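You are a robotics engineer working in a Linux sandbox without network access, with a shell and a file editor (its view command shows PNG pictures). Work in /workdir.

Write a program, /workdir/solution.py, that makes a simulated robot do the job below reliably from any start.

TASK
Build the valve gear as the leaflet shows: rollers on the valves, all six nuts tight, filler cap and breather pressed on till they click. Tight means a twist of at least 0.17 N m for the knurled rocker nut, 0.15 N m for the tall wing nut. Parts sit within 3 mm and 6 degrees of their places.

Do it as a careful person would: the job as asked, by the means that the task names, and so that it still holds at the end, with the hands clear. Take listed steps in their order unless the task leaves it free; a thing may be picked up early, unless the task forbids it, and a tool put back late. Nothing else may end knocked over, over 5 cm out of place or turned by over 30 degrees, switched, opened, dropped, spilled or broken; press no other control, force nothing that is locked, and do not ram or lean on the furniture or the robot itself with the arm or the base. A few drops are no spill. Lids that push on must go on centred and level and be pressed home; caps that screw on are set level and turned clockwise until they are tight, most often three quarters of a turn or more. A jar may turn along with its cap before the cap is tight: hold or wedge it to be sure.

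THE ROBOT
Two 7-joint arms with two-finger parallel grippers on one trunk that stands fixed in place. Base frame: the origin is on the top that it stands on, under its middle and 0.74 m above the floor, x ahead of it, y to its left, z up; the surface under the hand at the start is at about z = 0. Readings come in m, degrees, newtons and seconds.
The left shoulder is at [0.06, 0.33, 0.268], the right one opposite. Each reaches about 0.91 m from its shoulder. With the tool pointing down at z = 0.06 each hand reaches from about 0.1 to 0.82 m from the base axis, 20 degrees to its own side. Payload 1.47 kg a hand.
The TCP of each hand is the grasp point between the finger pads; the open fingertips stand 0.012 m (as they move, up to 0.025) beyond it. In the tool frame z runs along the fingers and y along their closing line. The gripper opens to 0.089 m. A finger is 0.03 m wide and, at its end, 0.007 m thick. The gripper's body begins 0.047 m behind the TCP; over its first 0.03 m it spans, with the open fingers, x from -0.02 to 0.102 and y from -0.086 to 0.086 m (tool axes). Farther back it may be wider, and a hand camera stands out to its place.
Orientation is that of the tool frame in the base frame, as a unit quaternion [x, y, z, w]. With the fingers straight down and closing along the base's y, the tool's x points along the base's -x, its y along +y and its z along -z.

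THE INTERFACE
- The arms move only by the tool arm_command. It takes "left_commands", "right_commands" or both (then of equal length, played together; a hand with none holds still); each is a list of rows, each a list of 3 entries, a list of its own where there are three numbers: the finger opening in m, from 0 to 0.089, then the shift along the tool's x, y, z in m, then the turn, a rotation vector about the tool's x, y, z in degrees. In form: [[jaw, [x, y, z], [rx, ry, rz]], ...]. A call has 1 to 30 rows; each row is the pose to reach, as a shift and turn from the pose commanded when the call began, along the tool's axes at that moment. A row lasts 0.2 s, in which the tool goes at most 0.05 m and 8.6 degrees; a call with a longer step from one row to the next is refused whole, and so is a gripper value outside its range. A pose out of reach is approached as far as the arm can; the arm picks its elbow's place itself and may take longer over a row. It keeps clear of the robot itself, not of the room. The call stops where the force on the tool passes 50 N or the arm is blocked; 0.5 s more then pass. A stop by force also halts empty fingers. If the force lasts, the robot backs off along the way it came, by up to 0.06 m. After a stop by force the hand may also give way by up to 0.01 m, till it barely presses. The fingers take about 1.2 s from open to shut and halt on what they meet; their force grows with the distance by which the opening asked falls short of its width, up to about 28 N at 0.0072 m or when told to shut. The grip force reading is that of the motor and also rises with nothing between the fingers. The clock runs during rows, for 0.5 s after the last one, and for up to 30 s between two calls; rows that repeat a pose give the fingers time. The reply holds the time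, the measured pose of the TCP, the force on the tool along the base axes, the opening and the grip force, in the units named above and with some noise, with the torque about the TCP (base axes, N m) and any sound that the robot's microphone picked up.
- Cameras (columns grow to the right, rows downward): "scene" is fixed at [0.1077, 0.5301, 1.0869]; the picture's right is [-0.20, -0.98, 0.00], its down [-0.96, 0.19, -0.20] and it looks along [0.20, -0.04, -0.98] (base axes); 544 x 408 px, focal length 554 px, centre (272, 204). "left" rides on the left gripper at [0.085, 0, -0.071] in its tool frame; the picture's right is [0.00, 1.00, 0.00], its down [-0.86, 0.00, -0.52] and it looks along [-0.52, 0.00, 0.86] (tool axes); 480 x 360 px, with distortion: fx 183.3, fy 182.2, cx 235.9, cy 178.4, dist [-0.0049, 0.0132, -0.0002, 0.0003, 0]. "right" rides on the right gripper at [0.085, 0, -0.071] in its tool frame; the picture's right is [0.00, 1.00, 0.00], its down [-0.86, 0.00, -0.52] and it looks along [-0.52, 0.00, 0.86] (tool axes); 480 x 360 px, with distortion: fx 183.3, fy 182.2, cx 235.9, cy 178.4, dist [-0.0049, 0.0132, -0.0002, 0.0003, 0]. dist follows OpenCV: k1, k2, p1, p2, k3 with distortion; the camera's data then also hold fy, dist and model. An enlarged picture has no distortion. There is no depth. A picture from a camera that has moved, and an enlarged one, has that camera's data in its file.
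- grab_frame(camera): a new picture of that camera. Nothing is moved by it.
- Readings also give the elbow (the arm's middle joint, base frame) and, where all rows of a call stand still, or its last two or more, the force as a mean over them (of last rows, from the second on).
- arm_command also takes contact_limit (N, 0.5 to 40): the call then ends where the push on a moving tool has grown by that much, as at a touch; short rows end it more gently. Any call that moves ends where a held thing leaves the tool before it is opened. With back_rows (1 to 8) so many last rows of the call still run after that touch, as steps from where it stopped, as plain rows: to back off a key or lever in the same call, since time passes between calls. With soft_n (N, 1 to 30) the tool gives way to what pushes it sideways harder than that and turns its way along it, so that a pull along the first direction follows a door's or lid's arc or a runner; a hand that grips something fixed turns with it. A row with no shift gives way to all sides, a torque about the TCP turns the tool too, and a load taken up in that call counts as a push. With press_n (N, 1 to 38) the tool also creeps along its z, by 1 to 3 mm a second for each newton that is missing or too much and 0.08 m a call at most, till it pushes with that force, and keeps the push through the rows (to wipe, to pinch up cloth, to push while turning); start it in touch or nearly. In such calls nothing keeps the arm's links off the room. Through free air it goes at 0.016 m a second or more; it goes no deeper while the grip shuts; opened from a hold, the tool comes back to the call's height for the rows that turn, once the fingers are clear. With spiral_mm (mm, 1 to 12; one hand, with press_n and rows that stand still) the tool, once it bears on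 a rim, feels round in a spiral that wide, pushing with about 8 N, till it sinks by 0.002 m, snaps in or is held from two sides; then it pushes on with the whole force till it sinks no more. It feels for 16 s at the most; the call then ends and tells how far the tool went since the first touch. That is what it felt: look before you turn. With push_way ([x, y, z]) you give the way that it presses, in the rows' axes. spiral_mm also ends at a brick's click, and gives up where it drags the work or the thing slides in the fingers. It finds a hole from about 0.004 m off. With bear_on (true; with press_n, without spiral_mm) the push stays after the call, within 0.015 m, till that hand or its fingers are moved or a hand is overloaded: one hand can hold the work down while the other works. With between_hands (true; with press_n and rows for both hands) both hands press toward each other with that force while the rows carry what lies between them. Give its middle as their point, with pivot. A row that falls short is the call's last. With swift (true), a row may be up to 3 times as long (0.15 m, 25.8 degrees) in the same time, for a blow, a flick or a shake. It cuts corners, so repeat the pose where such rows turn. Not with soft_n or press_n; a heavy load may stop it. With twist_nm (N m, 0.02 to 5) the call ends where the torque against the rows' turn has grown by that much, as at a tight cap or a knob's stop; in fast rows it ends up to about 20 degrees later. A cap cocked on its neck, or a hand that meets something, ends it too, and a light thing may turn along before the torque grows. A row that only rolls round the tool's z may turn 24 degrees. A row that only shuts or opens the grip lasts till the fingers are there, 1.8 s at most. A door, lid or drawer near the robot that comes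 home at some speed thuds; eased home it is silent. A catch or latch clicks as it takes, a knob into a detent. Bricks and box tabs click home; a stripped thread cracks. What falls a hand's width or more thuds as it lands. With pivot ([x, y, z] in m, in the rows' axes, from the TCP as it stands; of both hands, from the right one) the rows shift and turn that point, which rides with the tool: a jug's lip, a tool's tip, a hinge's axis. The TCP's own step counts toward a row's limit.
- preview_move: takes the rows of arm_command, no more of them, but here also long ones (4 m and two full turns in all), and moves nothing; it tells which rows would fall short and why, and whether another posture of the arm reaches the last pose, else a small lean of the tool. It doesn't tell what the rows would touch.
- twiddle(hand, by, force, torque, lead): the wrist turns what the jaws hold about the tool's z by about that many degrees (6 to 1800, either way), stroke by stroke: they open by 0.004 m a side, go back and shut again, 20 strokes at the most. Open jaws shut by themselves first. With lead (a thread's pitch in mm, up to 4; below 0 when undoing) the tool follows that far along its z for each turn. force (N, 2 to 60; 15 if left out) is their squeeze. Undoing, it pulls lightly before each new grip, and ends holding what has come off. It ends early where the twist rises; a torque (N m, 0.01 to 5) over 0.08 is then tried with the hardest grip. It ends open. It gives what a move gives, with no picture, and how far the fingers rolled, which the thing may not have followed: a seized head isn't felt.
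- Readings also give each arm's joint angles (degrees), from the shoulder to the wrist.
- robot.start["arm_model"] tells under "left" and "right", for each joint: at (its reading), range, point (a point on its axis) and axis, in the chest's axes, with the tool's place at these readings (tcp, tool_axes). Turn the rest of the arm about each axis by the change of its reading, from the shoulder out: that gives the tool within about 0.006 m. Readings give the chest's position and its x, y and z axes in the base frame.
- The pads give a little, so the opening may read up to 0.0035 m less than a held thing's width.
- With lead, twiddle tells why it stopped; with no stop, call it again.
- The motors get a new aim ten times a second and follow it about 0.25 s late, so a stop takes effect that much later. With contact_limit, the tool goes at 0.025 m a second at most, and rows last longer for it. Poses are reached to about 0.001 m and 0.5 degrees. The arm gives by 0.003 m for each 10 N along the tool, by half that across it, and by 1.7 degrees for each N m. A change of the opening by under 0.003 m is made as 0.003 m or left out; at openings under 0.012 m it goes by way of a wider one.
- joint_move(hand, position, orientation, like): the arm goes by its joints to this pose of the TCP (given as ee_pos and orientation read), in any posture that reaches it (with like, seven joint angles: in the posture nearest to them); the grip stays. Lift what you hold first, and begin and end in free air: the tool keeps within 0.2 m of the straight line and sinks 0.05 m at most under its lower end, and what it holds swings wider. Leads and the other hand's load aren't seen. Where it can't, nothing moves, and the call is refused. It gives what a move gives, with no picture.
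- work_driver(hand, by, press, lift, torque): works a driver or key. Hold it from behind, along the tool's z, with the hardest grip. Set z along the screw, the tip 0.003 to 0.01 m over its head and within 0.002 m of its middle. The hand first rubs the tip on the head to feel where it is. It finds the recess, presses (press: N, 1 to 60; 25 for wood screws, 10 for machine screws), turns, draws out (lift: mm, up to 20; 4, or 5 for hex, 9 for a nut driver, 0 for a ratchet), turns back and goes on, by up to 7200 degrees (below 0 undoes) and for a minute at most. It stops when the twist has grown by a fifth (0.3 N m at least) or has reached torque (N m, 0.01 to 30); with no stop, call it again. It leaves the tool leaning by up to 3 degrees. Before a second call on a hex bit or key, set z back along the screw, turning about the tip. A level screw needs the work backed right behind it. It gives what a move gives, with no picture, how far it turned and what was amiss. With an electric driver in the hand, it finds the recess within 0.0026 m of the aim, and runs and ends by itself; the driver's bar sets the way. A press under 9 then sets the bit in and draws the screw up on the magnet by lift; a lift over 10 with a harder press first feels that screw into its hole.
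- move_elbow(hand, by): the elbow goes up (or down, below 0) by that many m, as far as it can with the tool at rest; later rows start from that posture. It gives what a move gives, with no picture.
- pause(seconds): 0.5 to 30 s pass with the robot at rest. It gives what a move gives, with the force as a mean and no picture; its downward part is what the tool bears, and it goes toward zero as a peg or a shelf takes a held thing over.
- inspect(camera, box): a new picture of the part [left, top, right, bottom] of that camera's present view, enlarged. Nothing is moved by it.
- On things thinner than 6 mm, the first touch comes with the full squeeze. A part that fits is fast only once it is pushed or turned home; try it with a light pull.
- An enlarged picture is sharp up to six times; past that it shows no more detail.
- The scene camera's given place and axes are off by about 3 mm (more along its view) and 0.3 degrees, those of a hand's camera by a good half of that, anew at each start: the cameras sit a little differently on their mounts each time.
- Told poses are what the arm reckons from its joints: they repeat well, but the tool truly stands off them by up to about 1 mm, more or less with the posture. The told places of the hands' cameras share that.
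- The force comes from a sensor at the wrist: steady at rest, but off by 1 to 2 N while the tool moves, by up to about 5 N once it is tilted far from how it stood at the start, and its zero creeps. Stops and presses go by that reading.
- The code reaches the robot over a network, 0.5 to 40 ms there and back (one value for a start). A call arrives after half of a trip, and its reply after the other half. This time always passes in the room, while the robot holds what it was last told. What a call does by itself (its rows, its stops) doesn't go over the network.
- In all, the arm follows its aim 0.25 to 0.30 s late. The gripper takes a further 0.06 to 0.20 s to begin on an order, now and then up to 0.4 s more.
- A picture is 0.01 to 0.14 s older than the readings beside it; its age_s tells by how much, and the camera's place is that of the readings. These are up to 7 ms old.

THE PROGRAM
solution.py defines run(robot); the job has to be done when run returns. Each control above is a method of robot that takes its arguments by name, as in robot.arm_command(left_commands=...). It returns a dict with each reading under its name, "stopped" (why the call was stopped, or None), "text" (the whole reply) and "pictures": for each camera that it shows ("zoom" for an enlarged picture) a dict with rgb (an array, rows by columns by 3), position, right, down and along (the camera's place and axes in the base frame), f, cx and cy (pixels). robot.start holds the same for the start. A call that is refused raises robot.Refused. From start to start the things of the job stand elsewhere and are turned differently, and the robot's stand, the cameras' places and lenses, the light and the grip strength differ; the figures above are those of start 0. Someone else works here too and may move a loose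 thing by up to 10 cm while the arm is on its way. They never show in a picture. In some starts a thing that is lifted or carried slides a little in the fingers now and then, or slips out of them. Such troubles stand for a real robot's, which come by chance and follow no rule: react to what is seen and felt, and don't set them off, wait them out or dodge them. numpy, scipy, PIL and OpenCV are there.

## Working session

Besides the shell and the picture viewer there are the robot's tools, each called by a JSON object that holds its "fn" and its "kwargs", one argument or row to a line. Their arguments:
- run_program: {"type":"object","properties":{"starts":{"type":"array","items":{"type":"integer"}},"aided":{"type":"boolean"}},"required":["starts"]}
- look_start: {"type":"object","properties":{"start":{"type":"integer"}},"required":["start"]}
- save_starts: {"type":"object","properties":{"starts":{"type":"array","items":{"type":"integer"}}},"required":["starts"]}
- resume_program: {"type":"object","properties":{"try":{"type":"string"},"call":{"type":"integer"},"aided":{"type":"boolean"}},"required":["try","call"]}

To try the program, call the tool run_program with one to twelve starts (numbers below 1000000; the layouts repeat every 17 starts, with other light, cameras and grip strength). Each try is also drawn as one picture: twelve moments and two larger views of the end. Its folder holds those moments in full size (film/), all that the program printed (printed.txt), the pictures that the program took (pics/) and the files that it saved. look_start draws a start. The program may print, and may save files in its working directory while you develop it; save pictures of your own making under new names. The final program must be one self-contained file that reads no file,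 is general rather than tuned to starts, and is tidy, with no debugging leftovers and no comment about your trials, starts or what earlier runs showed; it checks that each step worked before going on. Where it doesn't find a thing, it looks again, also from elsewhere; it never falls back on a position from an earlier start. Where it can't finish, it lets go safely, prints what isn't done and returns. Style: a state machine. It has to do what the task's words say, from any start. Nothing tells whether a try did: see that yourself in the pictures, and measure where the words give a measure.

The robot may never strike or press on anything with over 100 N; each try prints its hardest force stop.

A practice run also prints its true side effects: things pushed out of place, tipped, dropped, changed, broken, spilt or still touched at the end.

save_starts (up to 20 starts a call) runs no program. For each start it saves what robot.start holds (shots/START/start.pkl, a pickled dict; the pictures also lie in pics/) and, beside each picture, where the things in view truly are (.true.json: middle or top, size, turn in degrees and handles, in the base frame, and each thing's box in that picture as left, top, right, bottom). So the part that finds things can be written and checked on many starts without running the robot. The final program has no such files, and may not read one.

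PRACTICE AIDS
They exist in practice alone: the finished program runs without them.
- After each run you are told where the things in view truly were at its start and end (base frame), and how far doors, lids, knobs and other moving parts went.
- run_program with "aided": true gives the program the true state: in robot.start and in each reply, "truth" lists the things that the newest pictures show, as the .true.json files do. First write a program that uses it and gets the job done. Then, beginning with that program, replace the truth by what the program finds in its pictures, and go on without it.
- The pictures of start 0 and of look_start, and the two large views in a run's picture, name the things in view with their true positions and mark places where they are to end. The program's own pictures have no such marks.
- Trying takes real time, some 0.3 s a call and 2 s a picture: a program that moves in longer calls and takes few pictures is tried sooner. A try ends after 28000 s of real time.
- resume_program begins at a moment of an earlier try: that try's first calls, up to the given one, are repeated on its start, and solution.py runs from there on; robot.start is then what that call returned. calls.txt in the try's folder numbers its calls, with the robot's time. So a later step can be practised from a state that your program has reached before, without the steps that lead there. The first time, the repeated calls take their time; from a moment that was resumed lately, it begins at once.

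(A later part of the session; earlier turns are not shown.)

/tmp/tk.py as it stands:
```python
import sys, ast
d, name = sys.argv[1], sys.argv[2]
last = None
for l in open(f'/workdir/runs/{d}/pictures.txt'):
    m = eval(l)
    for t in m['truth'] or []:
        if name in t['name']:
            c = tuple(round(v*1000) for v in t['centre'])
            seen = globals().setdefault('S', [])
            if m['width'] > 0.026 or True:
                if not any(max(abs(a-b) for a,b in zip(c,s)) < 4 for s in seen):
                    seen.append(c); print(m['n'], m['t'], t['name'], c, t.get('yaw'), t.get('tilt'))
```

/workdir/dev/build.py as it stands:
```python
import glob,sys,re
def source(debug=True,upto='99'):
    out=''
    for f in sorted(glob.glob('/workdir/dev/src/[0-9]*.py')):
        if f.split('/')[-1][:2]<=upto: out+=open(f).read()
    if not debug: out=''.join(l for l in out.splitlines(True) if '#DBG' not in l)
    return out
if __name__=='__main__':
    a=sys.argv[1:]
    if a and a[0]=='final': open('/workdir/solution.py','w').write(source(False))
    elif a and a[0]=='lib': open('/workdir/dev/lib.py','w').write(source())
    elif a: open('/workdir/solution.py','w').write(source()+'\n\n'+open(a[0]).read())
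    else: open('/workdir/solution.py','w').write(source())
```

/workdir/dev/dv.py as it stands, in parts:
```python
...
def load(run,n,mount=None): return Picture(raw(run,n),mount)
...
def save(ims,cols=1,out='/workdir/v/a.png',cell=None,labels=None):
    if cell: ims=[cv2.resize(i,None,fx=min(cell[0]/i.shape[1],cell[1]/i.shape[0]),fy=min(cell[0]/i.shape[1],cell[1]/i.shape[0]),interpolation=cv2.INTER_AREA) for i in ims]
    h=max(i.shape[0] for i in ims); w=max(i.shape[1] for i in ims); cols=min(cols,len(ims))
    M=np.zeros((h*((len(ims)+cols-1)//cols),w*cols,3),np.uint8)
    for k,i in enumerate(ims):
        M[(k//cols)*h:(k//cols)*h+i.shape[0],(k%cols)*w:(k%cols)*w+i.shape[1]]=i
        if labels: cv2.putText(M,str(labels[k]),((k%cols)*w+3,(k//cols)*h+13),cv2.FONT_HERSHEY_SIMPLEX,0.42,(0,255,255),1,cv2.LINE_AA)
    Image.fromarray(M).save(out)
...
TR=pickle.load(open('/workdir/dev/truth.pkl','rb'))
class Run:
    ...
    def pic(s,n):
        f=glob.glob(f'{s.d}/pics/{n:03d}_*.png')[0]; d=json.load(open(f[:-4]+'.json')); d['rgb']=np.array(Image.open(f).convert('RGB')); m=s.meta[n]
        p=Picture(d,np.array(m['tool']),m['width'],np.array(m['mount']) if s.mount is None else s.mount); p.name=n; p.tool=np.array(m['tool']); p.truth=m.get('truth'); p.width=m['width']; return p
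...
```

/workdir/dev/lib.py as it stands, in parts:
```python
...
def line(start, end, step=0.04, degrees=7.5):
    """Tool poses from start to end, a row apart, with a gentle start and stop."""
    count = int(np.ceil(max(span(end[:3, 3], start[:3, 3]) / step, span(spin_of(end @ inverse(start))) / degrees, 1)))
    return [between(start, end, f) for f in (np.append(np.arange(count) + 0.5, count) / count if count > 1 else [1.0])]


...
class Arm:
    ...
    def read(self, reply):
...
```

View /workdir/runs/025_start76/film.png

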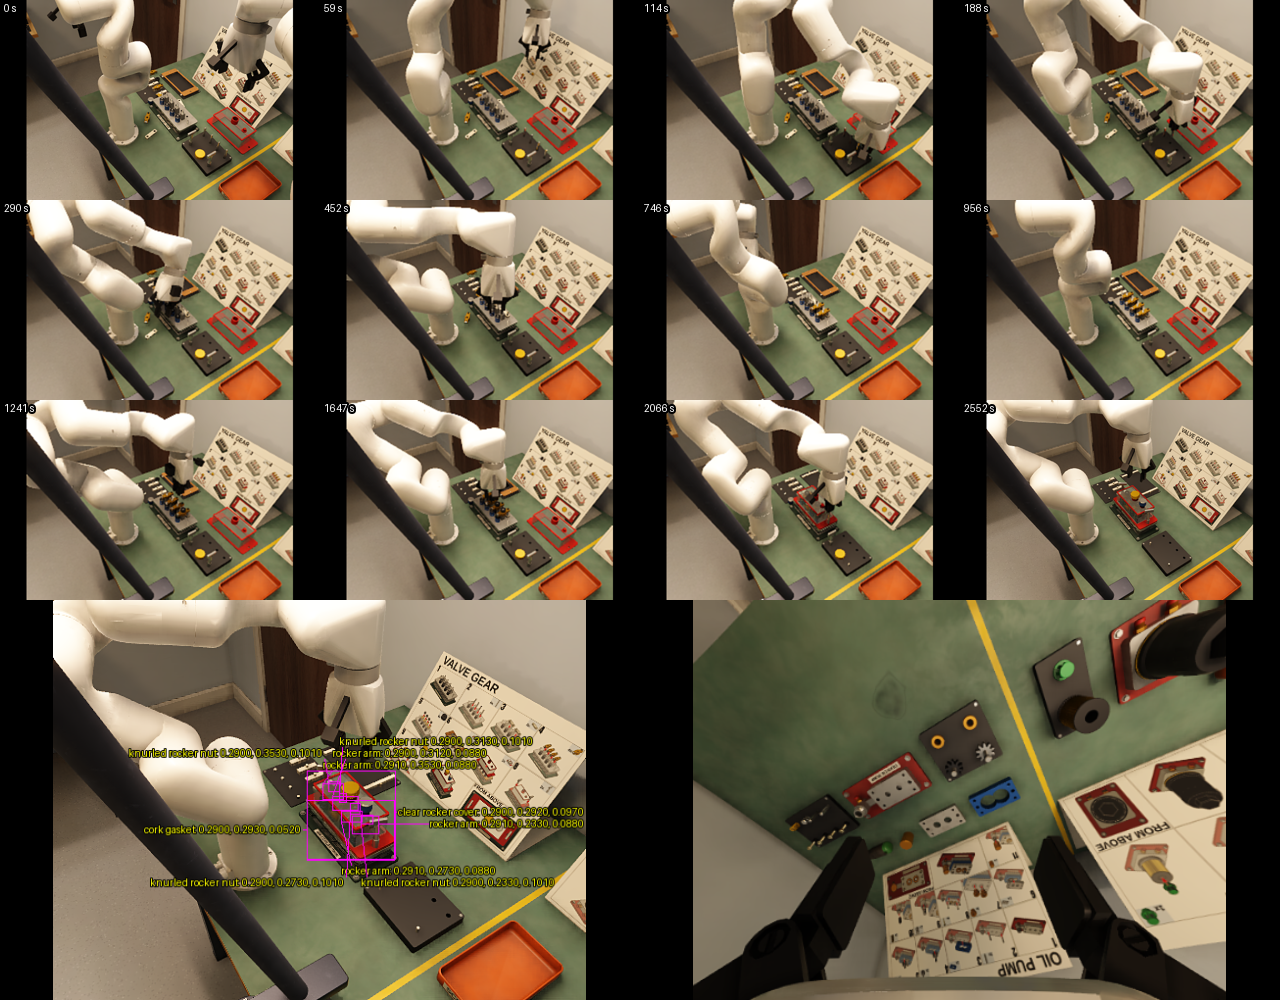

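```bash
cd /workdir; grep "leant" runs/0*/trace.txt | sed 's/ F\[.*q\[/ q[/; s/hardest press.*//' | cut -c1-220 | head; ls shots | tr '\n' ' '; cat > /tmp/w.py <<'E'
from dv import *
ims=[]
for L in (2,8,9,5):
    st=pickle.load(open(f'/workdir/shots/{L}/start.pkl','rb'))
    d=st['pictures']['scene']; im=cv2.resize(np.array(d['rgb']),None,fx=1.4,fy=1.4)
    H=np.array([*TR[L]['H'],0]); print(L,H)
    def pr(p):
        v=p-np.array(d['position']); z=v@np.array(d['along']); return (int(1.4*(d['cx']+d['f']*(v@np.array(d['right']))/z)),int(1.4*(d['cy']+d['f']*(v@np.array(d['down']))/z)))
    for x,c in ((0.35,(0,255,255)),(0.40,(255,0,255)),(0.45,(255,255,0))):
        cv2.line(im,pr(H+(x,-0.8,0)),pr(H+(x,0.6,0)),c,1,cv2.LINE_AA)
    cv2.line(im,pr(H+(-0.3,0.4,0)),pr(H+(0.45,0.4,0)),(255,0,0),1,cv2.LINE_AA)
    ims.append(im)
save(ims,2)
E
./py /tmp/w.py
```

```text
runs/015_start3/trace.txt:778.7 546 l n7 joint_move (41.9,129.9,267.0) yaw 127.7 tilt 33.9v w0.0299 q[121, -31, -4, 140, -17, 102, -112] the left wrist leant on something, up to 31 N | stops so far: 1 | stopped (left han
runs/015_start3/trace.txt:779.8 546 l n12  (34.7,132.8,262.5) yaw 123.6 tilt 34.5v w0.0299 q[122, -31, -4, 140, -17, 102, -116] the left wrist leant on something, up to 40 N | 
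runs/020_start42/trace.txt:96.4 159 l n0 joint_move [ 22. -71.  48.  77.  12. 107. 144.] (5.2,90.4,633.4) yaw 97.7 tilt 33.9v w0.0297 q[20, -45, 37, 68, 6, 122, 161] the left wrist leant on something, up to 33 N | stops 
runs/020_start42/trace.txt:97.2 161 l n0 joint_move [-20. -47.  24.  88.   2. 118. 127.] (4.8,90.6,633.5) yaw 97.6 tilt 33.9v w0.0297 q[20, -45, 37, 68, 6, 122, 160] the left wrist leant on something, up to 6 N | stops s
runs/025_start70/trace.txt:224.9 427 l n10  (546.4,382.1,237.3) yaw -129.4 tilt 24.5v w0.0301 q[19, 29, -37, 81, 17, 100, -150] the left wrist leant on something, up to 142 N | heard: click | 
runs/025_start70/trace.txt:227.5 430 l n10  (524.3,356.3,259.0) yaw -79.5 tilt 10.5v w0.0301 q[38, 9, -44, 102, 4, 82, -86] the left wrist leant on something, up to 47 N | 
0 1 10 11 12 13 14 15 16 2 3 4 5 6 7 8 9 2 [0.24  0.042 0.   ]
8 [0.29  0.292 0.   ]
9 [0.24  0.541 0.   ]
5 [0.29  0.191 0.   ]
```

View /workdir/v/a.png

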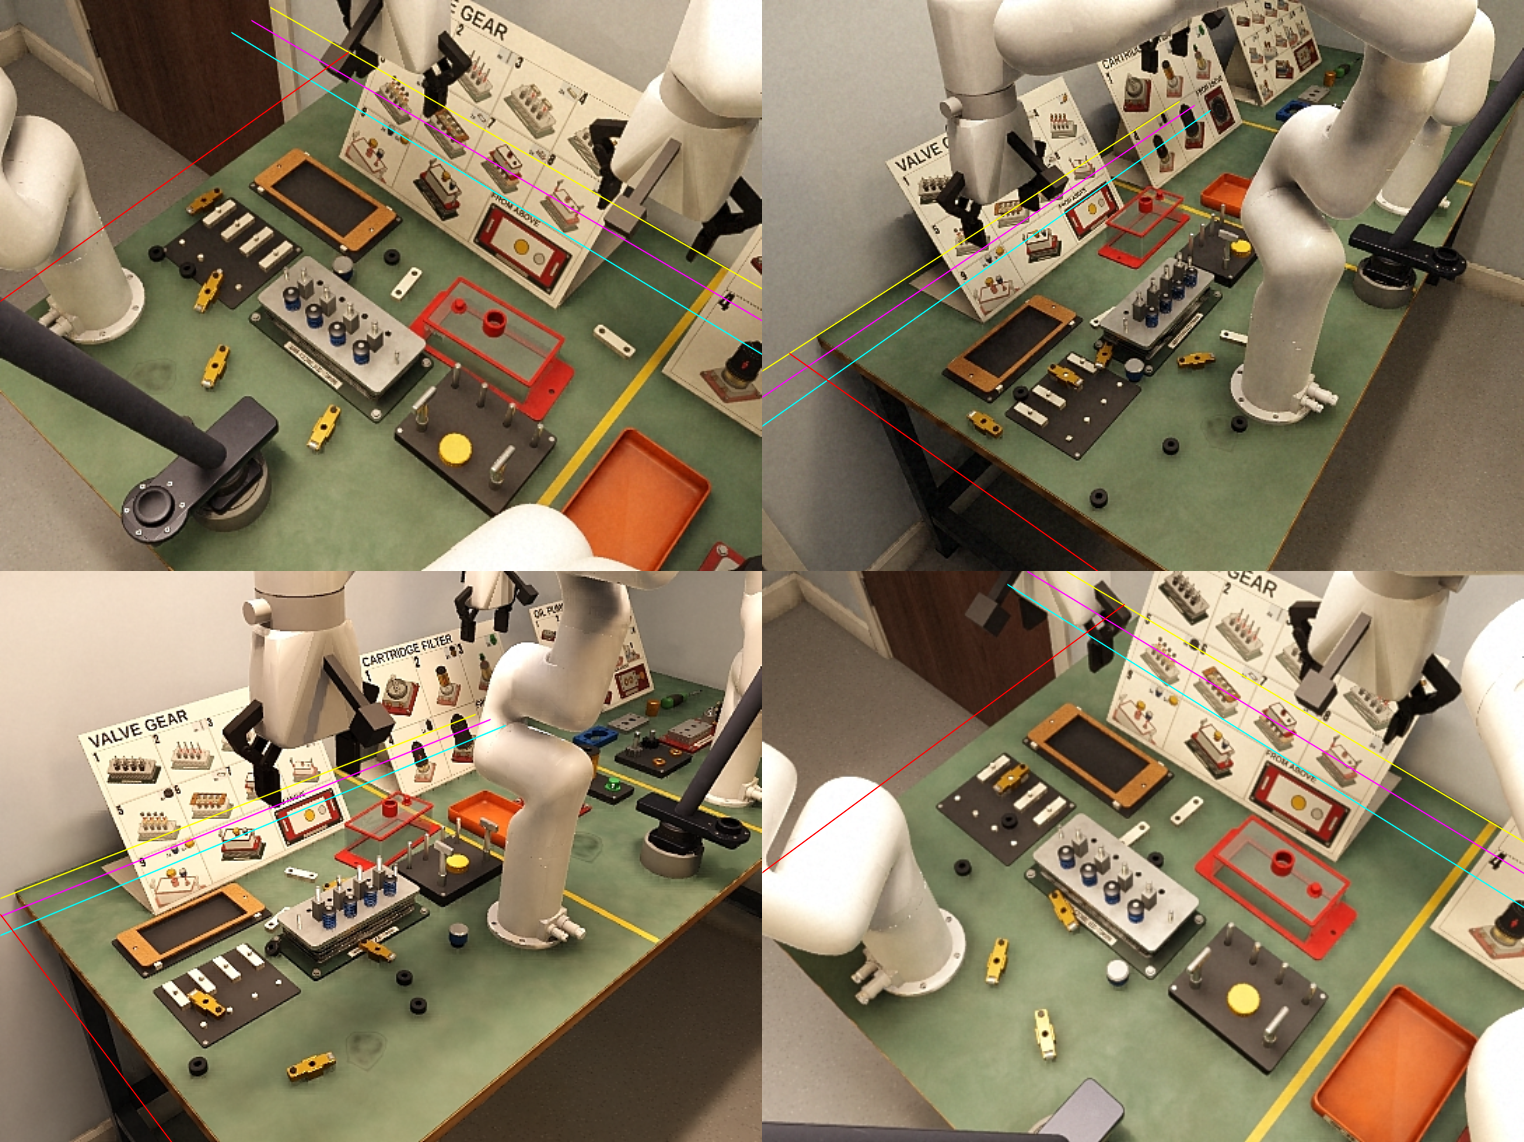

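```bash
cd /workdir; for s in 70 73 78 84; do echo "== $s"; grep -n "DROP.*pushrod (\|examined pushrod \[\|no grasp\|plan .* w 0.0078\|laid" runs/025_start$s/log.txt | cut -c1-150 | awk '/DROP/{f=1} f' | head -14; done
```

```text
== 70
76:DROP way pushrod (270.6,-119.9,149.9) yaw -5.3 tilt 0.1
105:  examined pushrod [209, 211] <(280.4,-162.6,0.1) yaw 7.2 tilt 0.4 m52 e0.39 t1.00> from (276.0,-158.7,4.6) yaw -0.0 tilt 0.0
108:  plan seat (280.6,-163.1,79.9) yaw -82.8 tilt 0.4v G (0.0,0.0,79.8) yaw -90.0 tilt 0.0v w 0.0078 open 0.02 0.1
125:  examined pushrod [236, 238] <(276.1,-119.1,3.1) yaw -0.3 tilt 1.4 m78 e0.59 t1.00> from (276.1,-118.7,4.6) yaw -0.0 tilt 0.0
127:  plan seat (275.8,-117.3,82.9) yaw -90.3 tilt 1.4v G (0.0,0.0,79.8) yaw -90.0 tilt 0.0v w 0.0078 open 0.02 0.1
172:  examined pushrod [289, 291] <(276.0,-239.1,4.6) yaw -1.4 tilt 0.1 m33 e0.20 t1.00> from (276.0,-238.7,4.5) yaw -0.0 tilt 0.0
176:  examined pushrod [293, 295] <(276.0,-198.9,4.7) yaw -0.0 tilt 0.1 m30 e0.18 t1.00> from (276.0,-198.7,4.5) yaw -0.0 tilt 0.0
181:  examined pushrod [300, 302] <(276.1,-158.8,4.6) yaw 1.2 tilt 0.2 m28 e0.17 t1.00> from (276.0,-158.7,4.6) yaw -0.0 tilt 0.0
185:  examined pushrod [305, 307] <(276.3,-119.9,-7.1) yaw 0.1 tilt 0.1 m24 e0.18 t1.00> from (276.1,-118.7,4.6) yaw -0.0 tilt 0.0
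194:  examined pushrod [312, 314] <(232.6,-105.7,20.1) yaw 90.1 tilt 89.4 m209 e0.70 t0.99> from (233.0,-105.6,20.1) yaw 0.1 tilt 89.5
205:  laid (389.8,-117.8,0.3) yaw 179.9 tilt 0.1 [ 0.5  0.2 -2. ]
209:TROUBLE PLAN no grasp reaches the pushrod
213:  examined pushrod [336, 338] <(301.7,-105.3,25.7) yaw -90.0 tilt 89.9 m189 e0.45 t0.97> from (232.7,-105.7,20.0) yaw 0.2 tilt 89.2
== 73
105:DROP lift pushrod (327.3,30.3,58.9) yaw 12.4 tilt 0.1
111:  examined pushrod [181, 183] <(331.8,30.4,2.1) yaw 11.9 tilt 0.0 m28 e0.18 t1.00> from (327.2,30.4,3.7) yaw 12.4 tilt 0.1
119:TROUBLE PLAN no grasp reaches the pushrod
123:  examined pushrod [189, 191] <(281.7,52.3,22.3) yaw 89.2 tilt 88.7v m196 e0.63 t0.80> from (282.2,44.1,20.5) yaw 0.4 tilt 89.2
128:TROUBLE PLAN no grasp reaches the pushrod
155:  examined pushrod [257, 259] <(231.8,-58.4,22.2) yaw -180.0 tilt 90.0 m181 e0.41 t1.00> from (232.1,-66.6,22.1) yaw 90.1 tilt 90.0
165:  laid (180.3,51.8,4.3) yaw 59.7 tilt 0.2 [-0.2 -0.5  0.7]
186:  examined pushrod [351, 353] <(326.1,-89.9,5.5) yaw 0.3 tilt 0.2 m22 e0.11 t1.00> from (326.0,-88.8,4.7) yaw 0.0 tilt 0.0
== 78
79:DROP way pushrod (321.4,342.9,149.6) yaw 0.9 tilt 0.1
104:  examined pushrod [187, 189] <(260.1,369.7,3.0) yaw 75.8 tilt 89.8v m245 e0.67 t0.92> from (325.8,354.3,-7.0) yaw 168.1 tilt 68.6
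112:TROUBLE PLAN no grasp reaches the pushrod
116:  examined pushrod [195, 197] <(325.7,290.7,3.7) yaw 8.0 tilt 0.2 m74 e0.55 t0.98> from (326.1,291.6,4.5) yaw 0.0 tilt 0.0
118:  plan seat (325.5,290.6,83.5) yaw 128.0 tilt 0.2v G (-0.0,0.0,79.8) yaw 120.0 tilt 0.0v w 0.0078 open 0.02 0.1
134:  examined pushrod [220, 222] <(325.4,330.6,4.2) yaw 8.3 tilt 0.1 m63 e0.56 t0.81> from (326.1,331.6,4.5) yaw 0.0 tilt 0.0
135:  examined pushrod [224, 226] <(260.3,369.7,4.0) yaw -10.1 tilt 89.9 m262 e0.74 t0.90> from (327.1,352.7,3.9) yaw 165.9 tilt 89.7
138:  plan seat (325.2,330.7,84.0) yaw 98.3 tilt 0.1v G (0.0,0.0,79.8) yaw 90.0 tilt 0.0v w 0.0078 open 0.02 0.2
145:DROP lift pushrod (325.1,331.8,59.8) yaw 8.3 tilt 0.1
151:  examined pushrod [245, 247] <(325.9,330.1,3.9) yaw 27.9 tilt 0.5 m74 e0.59 t0.92> from (325.7,332.0,4.3) yaw 8.3 tilt 0.1
157:  plan seat (326.1,330.8,83.6) yaw 132.9 tilt 0.5v G (-0.0,0.0,79.8) yaw 105.0 tilt 0.0v w 0.0078 open 0.02 0.2
174:TROUBLE PLAN no grasp reaches the pushrod
212:  examined pushrod [336, 338] <(327.0,352.8,3.0) yaw -104.1 tilt 89.8 m265 e0.75 t0.91> from (259.9,369.1,3.4) yaw -14.0 tilt 90.0
215:TROUBLE PLAN no grasp reaches the pushrod
== 84
51:DROP way pushrod (320.3,31.3,150.2) yaw 2.4 tilt 0.6
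73:  examined pushrod [149, 151] <(326.7,-49.0,2.9) yaw -16.8 tilt 0.1 m94 e0.73 t0.96> from (326.9,-48.3,4.7) yaw 0.2 tilt 0.1
75:  plan seat (326.8,-49.0,82.7) yaw -121.8 tilt 0.1v G (0.0,-0.0,79.8) yaw -105.0 tilt 0.0v w 0.0078 open 0.02 0.2
92:  examined pushrod [177, 179] <(326.1,-8.8,3.6) yaw 3.1 tilt 0.2 m74 e0.58 t0.95> from (326.7,-8.3,4.7) yaw 0.2 tilt 0.1
95:  plan seat (326.0,-9.1,83.4) yaw 48.1 tilt 0.2v G (-0.0,0.0,79.8) yaw 45.0 tilt 0.0v w 0.0078 open 0.02 0.0
111:  examined pushrod [206, 209] <(330.4,31.2,4.5) yaw 3.8 tilt 1.1 m72 e0.55 t0.97> from (326.5,31.7,4.7) yaw 0.2 tilt 0.1
112:  examined pushrod [211, 213] <(356.9,52.5,3.9) yaw -99.0 tilt 89.9v m216 e0.60 t0.92> from (356.1,51.9,1.9) yaw 170.8 tilt 88.3
115:  plan seat (330.9,29.7,84.2) yaw -131.2 tilt 1.1v G (-0.0,-0.0,79.8) yaw -135.0 tilt 0.0v w 0.0078 open 0.02 0.1
122:DROP lift pushrod (328.3,31.0,59.4) yaw 4.0 tilt 1.0
128:  examined pushrod [230, 232] <(328.1,32.7,3.6) yaw -12.5 tilt 0.7 m64 e0.45 t0.99> from (328.9,30.6,4.4) yaw 4.0 tilt 1.2
142:  examined pushrod [253, 255] <(288.0,63.0,3.2) yaw 81.3 tilt 89.8 m241 e0.67 t0.93> from (288.4,61.8,0.4) yaw -7.2 tilt 85.1
147:  plan seat (329.0,33.1,83.3) yaw 167.5 tilt 0.7v G (0.0,0.0,79.8) yaw 180.0 tilt 0.0v w 0.0078 open 0.02 0.2
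167:  examined pushrod [287, 292] <(287.8,62.8,4.2) yaw 81.3 tilt 89.8 m247 e0.77 t0.90> from (287.8,62.9,3.9) yaw -8.7 tilt 90.0
177:  laid (441.1,33.5,-0.3) yaw -0.2 tilt 0.1 [ 0.2 -0.1 -2. ]
```

```bash
cd /workdir; sed -n '170,235p' runs/025_start78/log.txt | grep -v "swing\|recognised\|^known" | cut -c1-170 | head -50; grep -n "plan \|laid\|check" runs/025_start78/log.txt | awk -F: '$1>215 && $1<322' | cut -c1-150
```

```text
  check [267] <(313.8,512.0,13.3) yaw 75.0 tilt 0.1 m23 e0.60 t1.00> [-1.2 -0.6 -1.3] [-0.  -0.6 -0.1] yaw -55 tilt 0/0.0
392 cpu111 CHOOSE 17 
392 cpu111 MEASURE 17 pushrod
392 cpu111 PLAN 17 pushrod
TROUBLE PLAN no grasp reaches the pushrod
392 cpu112 RECOVER 17 pushrod
396 cpu112 CHOOSE 17 pushrod
396 cpu112 SEARCH 17 pushrod
441 cpu118 IDENTIFY 17 pushrod
  examined knurled nut [302, 306] <(242.0,338.6,10.2) yaw -89.0 tilt 87.3 m49 e0.42 t0.93> from (229.4,339.3,3.7) yaw 3.1 tilt 28.8
455 cpu126 IDENTIFY 17 pushrod
  examined knurled nut [311, 314] <(487.0,554.6,7.1) yaw 176.7 tilt 82.4 m-49 e0.20 t0.24> from (496.5,547.1,18.5) yaw -71.2 tilt 30.8v
473 cpu137 IDENTIFY 17 pushrod
473 cpu137 SEARCH 17 pushrod
534 cpu188 IDENTIFY 17 pushrod
534 cpu188 CHOOSE 17 pushrod
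534 cpu188 MEASURE 17 pushrod
  examined pushrod [336, 338] <(327.0,352.8,3.0) yaw -104.1 tilt 89.8 m265 e0.75 t0.91> from (259.9,369.1,3.4) yaw -14.0 tilt 90.0
  third view 340 <(327.0,352.8,2.9) yaw 163.5 tilt 89.9 m386 e0.75 t0.90>
550 cpu190 PLAN 17 pushrod
TROUBLE PLAN no grasp reaches the pushrod
550 cpu191 RECOVER 17 pushrod
553 cpu191 CHOOSE 17 pushrod
553 cpu191 MEASURE 17 pushrod
  examined pushrod [343, 346] <(326.9,352.9,2.4) yaw -104.2 tilt 89.9 m242 e0.68 t0.91> from (327.0,352.8,3.9) yaw 166.0 tilt 89.9
  third view 348 <(327.1,353.0,2.5) yaw 162.0 tilt 89.6 m384 e0.72 t0.91>
572 cpu202 PLAN 17 pushrod
TROUBLE PLAN no grasp reaches the pushrod
572 cpu203 RECOVER 17 pushrod
576 cpu203 CHOOSE 17 pushrod
576 cpu203 SEARCH 17 pushrod
296:  plan move (288.8,629.3,34.0) yaw 76.1 tilt 0.3v G (0.0,-0.0,33.6) yaw 90.0 tilt 0.0v w 0.022 open 0.034 3.4
303:  laid (150.1,653.0,-0.2) yaw -0.3 tilt 0.2 [-0.8  0.   0.6]
314:  plan seat (118.0,573.9,23.3) yaw -36.3 tilt 0.0v G (0.0,0.0,23.2) yaw 180.0 tilt 0.0v w 0.058 open 0.07 0.6
```

```bash
cd /workdir; cat > /tmp/sl.py <<'E'
import glob,re
for d in sorted(glob.glob('runs/0[12]*')):
    try: L=open(d+'/log.txt').read().split('\n')
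    except: continue
    if not any('PICK' in l for l in L): continue
    n=sum(l.startswith('  gripped') for l in L); out=[]; cur=''
    for l in L:
        m=re.match(r'\d+ cpu\d+ (\w+) \d+ (.*)',l)
        if m: cur=m.group(2); st=m.group(1)
        if l.startswith('TROUBLE') and ('left the tool' in l or 'has slipped' in l or 'did not come up' in l): out.append(cur.split()[-1]+':'+st[0]+('!' if 'come up' in l else ''))
    if n>=8: print(d[5:], n, ' '.join(out))
E
python3 /tmp/sl.py
```

```text
015_start10 8 
015_start3 11 
017_start0 13 rocker:P
017_start10 8 
017_start3 9 
018_start10 18 
018_start3 10 
022_start34 10 rocker:F
022_start36 14 
022_start37 16 
022_start38 16 
022_start39 10 
022_start41 11 rocker:F
022_start44 26 rocker:P nut:P! cover:F
024_start52 37 pushrod:P!
024_start53 16 
024_start56 8 pushrod:P!
024_start57 24 
024_start59 11 rocker:P!
024_start62 22 
024_start63 20 
024_start64 19 nut:P! nut:P!
024_start65 24 
024_start67 13 
025_start68 25 
025_start69 29 
025_start71 19 rocker:P!
025_start72 29 nut:P
025_start75 18 
025_start76 27 
025_start77 25 nut:F nut:L gasket:F
025_start78 38 rocker:L gasket:F cover:P cover:P!
025_start81 22 
```

```bash
cd /workdir; grep -n "DROP\|TROUBLE" runs/025_start78/log.txt | tail -12 | cut -c1-140; awk 'NR>=885 && NR<=900' runs/025_start78/log.txt | grep -v "swing\|^known" | cut -c1-170;  awk 'NR>=1020 && NR<=1075' runs/025_start78/log.txt | grep -v "swing\|^known" | cut -c1-170 | head -30; python3 /tmp/tk.py 025_start78 breather | tail -4
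```

```text
792:TROUBLE FIT the arm fell short by 0.309 m: stopped (left hand): the held thing left the tool; the commanded pose is now the measured one
855:TROUBLE PICK the arm fell short by 0.001 m: stopped in row 2 (left hand): the held thing left the tool; the commanded pose is now the me
897:TROUBLE PICK the cover did not come up
950:DROP lift wing nut (253.7,215.5,77.3) yaw 0.2 tilt 0.3
951:TROUBLE FIT dropped on purpose
1077:DROP way breather (314.2,451.1,149.8) yaw -1.1 tilt 0.1
1078:TROUBLE FIT dropped on purpose
1102:TROUBLE IDENTIFY no breather is in sight
1126:TROUBLE IDENTIFY no breather is in sight
1144:TROUBLE IDENTIFY no breather is in sight
1154:TROUBLE IDENTIFY no breather is in sight
1163:TROUBLE IDENTIFY no breather is in sight
   recognised [1421] 68 breather <(306.0,338.2,22.2) yaw 4.8 tilt 7.7 m59 e0.14 t0.93> ather:59 ocker:15
3406 cpu710 IDENTIFY 5 
3406 cpu710 CHOOSE 5 
3406 cpu710 MEASURE 5 cover
3406 cpu710 PLAN 5 cover
  plan seat (422.3,385.3,93.7) yaw 54.2 tilt 0.2v G (0.0,-0.0,92.8) yaw 45.0 tilt 0.0v w 0.027600000000000003 open 0.04 0.3
3406 cpu713 PICK 5 cover
  pre-grasp 1431 <(422.7,385.0,0.6) yaw 9.3 tilt 0.2 m871 e0.52 t0.79> [ 0.2 -0.4 -0.3]
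  gripped 0.0267 [ 0.   0.5 -0.4] [-0.2 -0.   0.5]
TROUBLE PICK the cover did not come up
3424 cpu713 RECOVER 5 cover
  holding 0.0  (422.2,385.1,122.6) yaw 54.3 tilt 0.3v
3428 cpu713 IDENTIFY 5 
3923 cpu779 MEASURE 3 wing nut
  examined wing nut [1691, 1693] <(254.1,325.4,21.7) yaw 0.3 tilt 0.0 m240 e0.68 t0.83> from (254.1,326.5,22.1) yaw 0.0 tilt 0.0
3929 cpu780 PLAN 3 wing nut
  plan seat (254.0,325.4,112.4) yaw -179.7 tilt 0.0v G (0.0,0.0,90.8) yaw 180.0 tilt 0.0v w 0.0077 open 0.02 1.2
3929 cpu783 PICK 3 wing nut
  pre-grasp 1696 <(253.4,325.3,21.8) yaw 0.7 tilt 0.1 m123 e0.71 t0.81> [-0.6 -0.1  0.2]
  gripped 0.0081 [-0.3  0.3 -0.5] [ 0.1 -0.1 -0.2]
  true 
  hold 1703 <(253.5,325.6,77.4) yaw 0.8 tilt 0.3 m65 e0.56 t0.51> [-0.1  0.2  0.1] [-0.3  0.1 -0.1] <(249.5,325.7,71.1) yaw 1.4 tilt 16.7 m70 e0.49 t0.58> [3.9 0.3 6.4] [
3948 cpu783 FIT 3 wing nut
  true 
  hold 1711 <(291.1,588.4,90.7) yaw 0.1 tilt 0.1 m67 e0.44 t0.67> [-0.9 -0.2  0. ] [ 0.1 -0.1  0.2] <(290.7,588.5,91.7) yaw 0.4 tilt 5.7 m72 e0.47 t0.65> [-0.6 -0.1 -1. ]
  head <(289.5,493.0,0.2) yaw 0.1 tilt 0.1 m342 e0.46 t0.61> [-0.5  0.5  0. ] error 1.7
  lowered 0 to 22.4 [-0.6 -0.7  0.1] [0.07, -0.02, 0.07] stopped in row 3 (left hand): the force on the tool changed by as much as was asked; the commanded pose now lies 
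  spiral_mm to 11.4 stopped in row 5 (left hand): it sank and bears again, or is held from two sides; the commanded pose is now the measured one [-0.6 -0.4 -0.3]
3972 cpu784 FASTEN 3 wing nut
  stroke (291.6,588.5,160.6) yaw 0.1 tilt 0.9v 11.4 [11.3  1.2 -3.9] [-0.02 -0.04  0.08] 
  stroke (291.5,588.5,160.0) yaw -0.2 tilt 0.8v 10.8 [11.4  0.4 -0.3] [ 0.04 -0.1   0.08] 
  stroke (292.1,588.4,159.4) yaw -0.3 tilt 1.2v 10.2 [10.3  0.2 -0.6] [-0.01 -0.04  0.09] 
  stroke (291.4,588.5,158.5) yaw -0.1 tilt 0.7v 9.3 [11.5  2.4 -0.2] [ 0.01 -0.02  0.06] 
  stroke (291.8,588.7,158.1) yaw -0.1 tilt 1.2v 8.9 [13.2  2.9 -0.7] [ 0.08 -0.04  0.08] 
  stroke (291.9,588.5,157.8) yaw -0.1 tilt 1.1v 8.6 [10.4  1.1 -0.4] [-0.01 -0.02  0.09] 
  stroke (291.3,588.6,157.4) yaw 0.1 tilt 0.9v 8.2 [ 7.6  1.2 -0.5] [ 0.02 -0.31  0.05] 
  stroke (292.0,588.5,157.2) yaw -0.1 tilt 0.9v 8.0 [13.5  0.6 -0.9] [ 0.08 -0.19  0.06] 
  stroke (291.3,588.5,156.7) yaw -0.1 tilt 1.1v 7.5 [11.7  2.2 -0.3] [ 0.09 -0.11  0.08] 
  stroke (291.1,588.6,155.8) yaw -0.2 tilt 0.9v 6.6 [ 8.6  0.1 -0.4] [-0.03 -0.03  0.07] 
  stroke (292.5,588.5,155.9) yaw 0.2 tilt 2.0v 6.7 [18.5 -0.1 -0.5] [-0.03 -0.49  0.07] 
  stroke (292.3,588.6,154.6) yaw 0.1 tilt 1.2v 5.4 [14.7 -0.5 -0.4] [-0.05 -0.26  0.16] 
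  stroke (287.4,589.0,154.7) yaw 168.2 tilt 0.9v 5.5 [-0.2 -1.4 -0.6] [ 0.1  -0.04 -0.04] stopped in row 3 (left hand): the torque grew by the amount 
   nip (287.3,589.3,155.0) yaw 165.3 tilt 0.8v [ 0.   0.1 -0.2] [-0.04 -0.02  0.19] 0.190 None 
```

```bash
cd /workdir; awk 'NR>=608 && NR<=720' runs/025_start77/log.txt | grep -v "swing\|^known\|recognised\|stroke\|nip" | cut -c1-150 | tail -32; echo; awk 'NR>=466' runs/025_start81/log.txt | grep -v "swing\|^known" | cut -c1-170 | head -20; python3 /tmp/tk.py 025_start81 wing | tail -4
```

```text
  lowered 0 to 6.4 [ 0.7 -1.4  0.3] [0.17, 0.18, 0.02] stopped in row 11 (left hand): the force on the tool changed by as much as was asked; the comma
2411 cpu370 FASTEN 4 wing nut
2690 cpu400 CHECK 4 wing nut
  check [1111] <(239.8,447.0,58.6) yaw 152.4 tilt 0.1 m106 e0.67 t0.70> [ 0.1 -0.   0.2] [ 0.3 36.   4.1] yaw 74 tilt 0/0.1
2690 cpu400 CHOOSE 3 
2690 cpu400 MEASURE 3 wing nut
  examined wing nut [1113, 1115] <(158.9,288.8,7.4) yaw -162.9 tilt 89.5v m436 e0.56 t0.90> from (159.4,288.1,8.2) yaw -162.5 tilt 87.5v
2695 cpu406 CHOOSE 3 wing nut
2695 cpu406 SEARCH 3 wing nut
view failed no clear way leads there
2757 cpu415 IDENTIFY 3 wing nut
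  examined knurled nut [1150, 1152] <(304.4,726.4,-1.9) yaw -0.9 tilt 14.4 m65 e0.13 t1.00> from (302.5,723.7,17.4) yaw -179.9 tilt 79.3v
2768 cpu420 IDENTIFY 3 wing nut
2768 cpu420 SEARCH 3 wing nut
2782 cpu423 IDENTIFY 3 wing nut
2782 cpu423 CHOOSE 3 wing nut
2782 cpu423 MEASURE 3 wing nut
  examined wing nut [1159, 1161] <(159.2,287.6,6.2) yaw -163.1 tilt 89.8v m471 e0.61 t0.92> from (158.3,288.0,7.2) yaw -163.7 tilt 89.7v
  third view 1163 <(159.1,287.6,5.9) yaw -163.0 tilt 89.6v m697 e0.59 t0.91>
2799 cpu430 PLAN 3 wing nut
TROUBLE PLAN no grasp reaches the wing nut
2799 cpu430 RECOVER 3 wing nut
2803 cpu430 CHOOSE 3 wing nut
2803 cpu430 MEASURE 3 wing nut
  examined wing nut [1166, 1169] <(158.8,287.4,5.4) yaw -163.3 tilt 89.9 m453 e0.58 t0.91> from (159.1,287.6,7.1) yaw -163.0 tilt 89.6v
2807 cpu437 CHOOSE 3 wing nut
2807 cpu437 SEARCH 3 wing nut
2864 cpu450 IDENTIFY 3 wing nut
  examined breather [1201, 1205] <(86.1,345.0,1.0) yaw -0.7 tilt 56.4 m74 e0.16 t0.99> from (112.9,344.9,1.6) yaw 73.2 tilt 20.9
2886 cpu455 IDENTIFY 3 wing nut
2886 cpu455 SEARCH 3 wing nut
3007 cpu566 IDENTIFY 3 wing nut

  hold 671 <(253.5,215.8,76.8) yaw -0.2 tilt 0.3 m110 e0.66 t0.66> [-0.3  0.2  0.3] [-0.1 -0.2  0.1] <(252.6,215.8,75.6) yaw -0.2 tilt 0.3 m113 e0.68 t0.66> [-1.1  0.2  1
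1736 cpu189 FIT 4 wing nut
DROP way wing nut (268.8,292.7,150.4) yaw -0.2 tilt 0.3
TROUBLE FIT dropped on purpose
1740 cpu189 RECOVER 4 wing nut
  holding 0.0 thud (269.3,292.9,241.3) yaw -0.2 tilt 0.2v
1742 cpu189 IDENTIFY 4 
1742 cpu189 SEARCH 4 
```

```bash
cd /workdir; ls runs/025_start78/film | tr '\n' ' '; cat > /tmp/w.py <<'E'
from dv import *
fs=sorted(glob.glob('/workdir/runs/025_start78/film/*'))
im=np.array(Image.open(fs[-3]).convert('RGB')); print(fs[-3], im.shape)
r=Run('025_start78'); ns=[n for n in r.meta if r.pic(n).dist is not None and r.meta[n]['t']>4100][:0]
a=np.array(Image.open('/workdir/runs/025_start78/film.png').convert('RGB')); save([a[400:]])
E
./py /tmp/w.py; awk 'NR>=1077 && NR<=1110' runs/025_start78/log.txt | grep -v "swing\|^known" | cut -c1-170
```

```text
00_0s.png 01_78s.png 02_183s.png 03_379s.png 04_781s.png 05_1071s.png 06_1465s.png 07_2004s.png 08_3016s.png 09_3522s.png 10_4111s.png 11_4568s.png /workdir/runs/025_start78/film/09_3522s.png (400, 640, 3)
DROP way breather (314.2,451.1,149.8) yaw -1.1 tilt 0.1
TROUBLE FIT dropped on purpose
4159 cpu788 RECOVER 2 breather
  holding 0.0  (314.0,450.4,190.1) yaw -121.3 tilt 0.3v
4163 cpu788 IDENTIFY 2 
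  examined breather [1817, 1819] <(286.5,428.4,106.5) yaw 2.4 tilt 15.4 m43 e0.30 t0.56> from (290.1,440.5,118.5) yaw -1.3 tilt 0.0
   recognised [1817, 1819] 50 rocker <(300.9,459.7,2.5) yaw 0.0 tilt 0.0 m0 e0.00 t0.00> ocker:0
4167 cpu795 IDENTIFY 2 
4167 cpu795 SEARCH 2 
   recognised [1822] 72 breather <(307.5,334.7,23.9) yaw -2.6 tilt 17.3 m41 e0.09 t0.91> ather:41 ocker:26
   recognised [1825] 62 breather <(281.9,332.9,23.9) yaw -1.7 tilt 14.2 m45 e0.10 t0.89> ather:45 ocker:45
4228 cpu804 IDENTIFY 2 
4228 cpu804 SEARCH 2 
   recognised [1859] 56 breather <(339.3,332.9,22.9) yaw -1.6 tilt 1.0 m51 e0.12 t0.87> ather:51 ocker:28
4278 cpu808 IDENTIFY 2 
TROUBLE IDENTIFY no breather is in sight
4278 cpu808 RECOVER 2 
4278 cpu809 CHOOSE 2 
4278 cpu809 SEARCH 2 
   recognised [1888] 38 breather <(297.3,315.4,33.8) yaw 157.0 tilt 64.0 m55 e0.32 t0.69> ather:55 ocker:34
   recognised [1889] 60 breather <(287.5,319.5,30.2) yaw 158.9 tilt 63.9 m55 e0.35 t0.66> ocker:29 ather:55
   recognised [1901] 34 breather <(317.8,351.5,26.4) yaw -1.4 tilt 32.0 m56 e0.14 t0.90> ather:56 ocker:24
```

View /workdir/v/a.png

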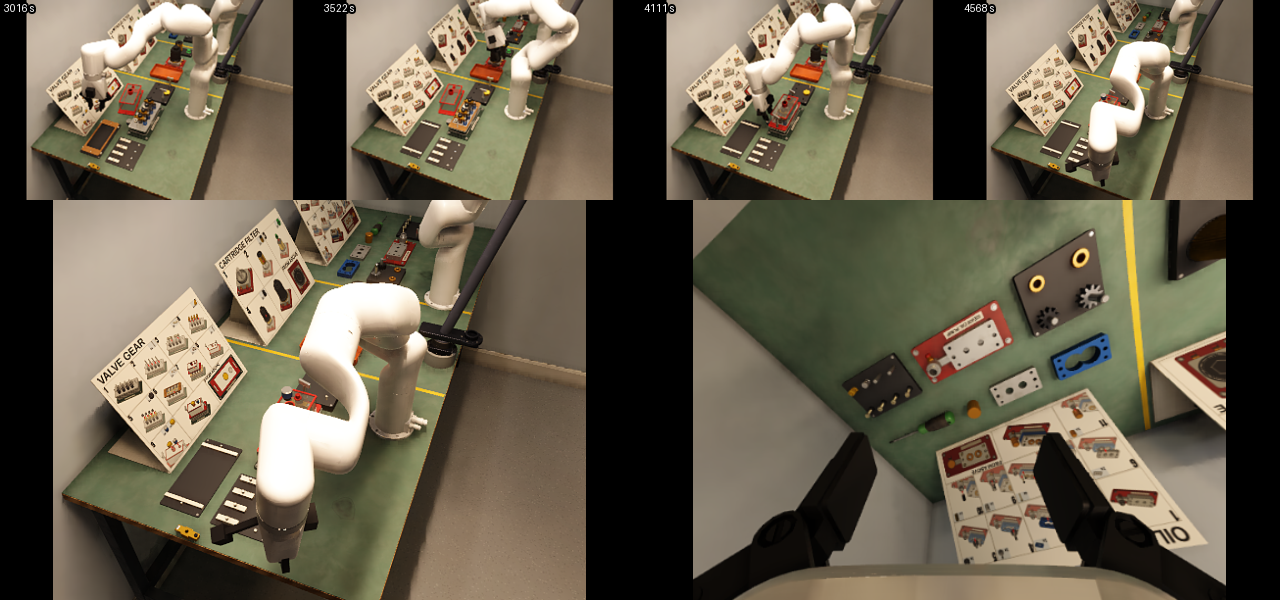

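```bash
cd /workdir; grep -n "SKIPPED" runs/025_*/log.txt; grep -n "rocker" runs/025_start78/log.txt | grep "examined\|recognised.* rocker <\|DROP" | cut -c1-130 | awk 'NR<=6 || /83[0-9]\./' | head -14; grep -n "^known" runs/025_start78/log.txt | sed -n '1p;$p' | cut -c1-420
```

```text
runs/025_start72/log.txt:693:SKIPPED knurled nut
runs/025_start77/log.txt:489:SKIPPED knurled nut
runs/025_start77/log.txt:795:SKIPPED wing nut
runs/025_start78/log.txt:309:SKIPPED pushrod
runs/025_start78/log.txt:655:SKIPPED rocker
runs/025_start78/log.txt:1165:SKIPPED breather
14:   recognised [22] 35 rocker <(285.4,742.1,5.2) yaw 16.2 tilt 9.0 m269 e0.63 t0.92> ocker:269 r cap:78 d nut:33
18:   recognised [27] 59 rocker <(202.0,581.3,-1.7) yaw 67.0 tilt 1.3 m264 e0.69 t0.93> guide:-31 ocker:264 d nut:-7 ather:-78 r c
26:   recognised [44] 69 rocker <(116.1,780.5,-1.4) yaw 166.7 tilt 2.0 m246 e0.82 t0.81> guide:57 ocker:246 d nut:-7 ather:-36 r c
29:   recognised [60] 70 rocker <(-22.0,162.0,15.0) yaw -3.9 tilt 50.5v m78 e0.30 t0.85> ocker:78 r cap:-9
36:  examined rocker [78, 81] <(-20.6,153.1,-10.2) yaw -0.2 tilt 89.6v m178 e0.28 t0.89> from (-22.0,162.0,15.0) yaw -3.9 tilt 50.
44:   recognised [93] 51 rocker <(373.7,212.1,9.8) yaw 13.1 tilt 19.3 m65 e0.49 t0.58> ocker:65
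45:   recognised [94] 78 rocker <(369.1,832.5,-1.2) yaw -174.9 tilt 1.6 m297 e0.74 t0.90> guide:-27 ocker:297 d nut:-10 ather:-40 
464:  examined rocker [682, 684] <(369.6,833.0,-0.5) yaw -174.3 tilt 0.1 m520 e0.74 t0.90> from (369.1,832.5,-1.2) yaw -174.9 tilt
473:DROP lift rocker (369.3,832.4,55.0) yaw -174.2 tilt 0.0
479:  examined rocker [699, 702] <(375.5,830.9,7.9) yaw -7.4 tilt 83.3 m101 e0.30 t0.69> from (369.2,832.8,0.2) yaw -174.2 tilt 0.
34:known: cover [428, 386, 44] 1.23; asket [452, 682, 10] 1.41; ocker [285, 743, 15] 1.26; d nut [215, 681, 10] 1.49; d nut [85, 668, 11] 1.64; d nut [285, 628, 11] 1.39; ocker [202, 581, 8] 1.39; guide [118, 575, 4] 1.91; guide [137, 465, 2] 1.84; r cap [254, 272, 29] 1.59; d nut [255, 826, 10] 1.45; ocker [116, 781, 8] 1.63; ather [359, 546, 19] 1.86; ocker [-22, 169, 9] 0.60;
1162:known: r cap [254, 272, 29] 1.59;
```

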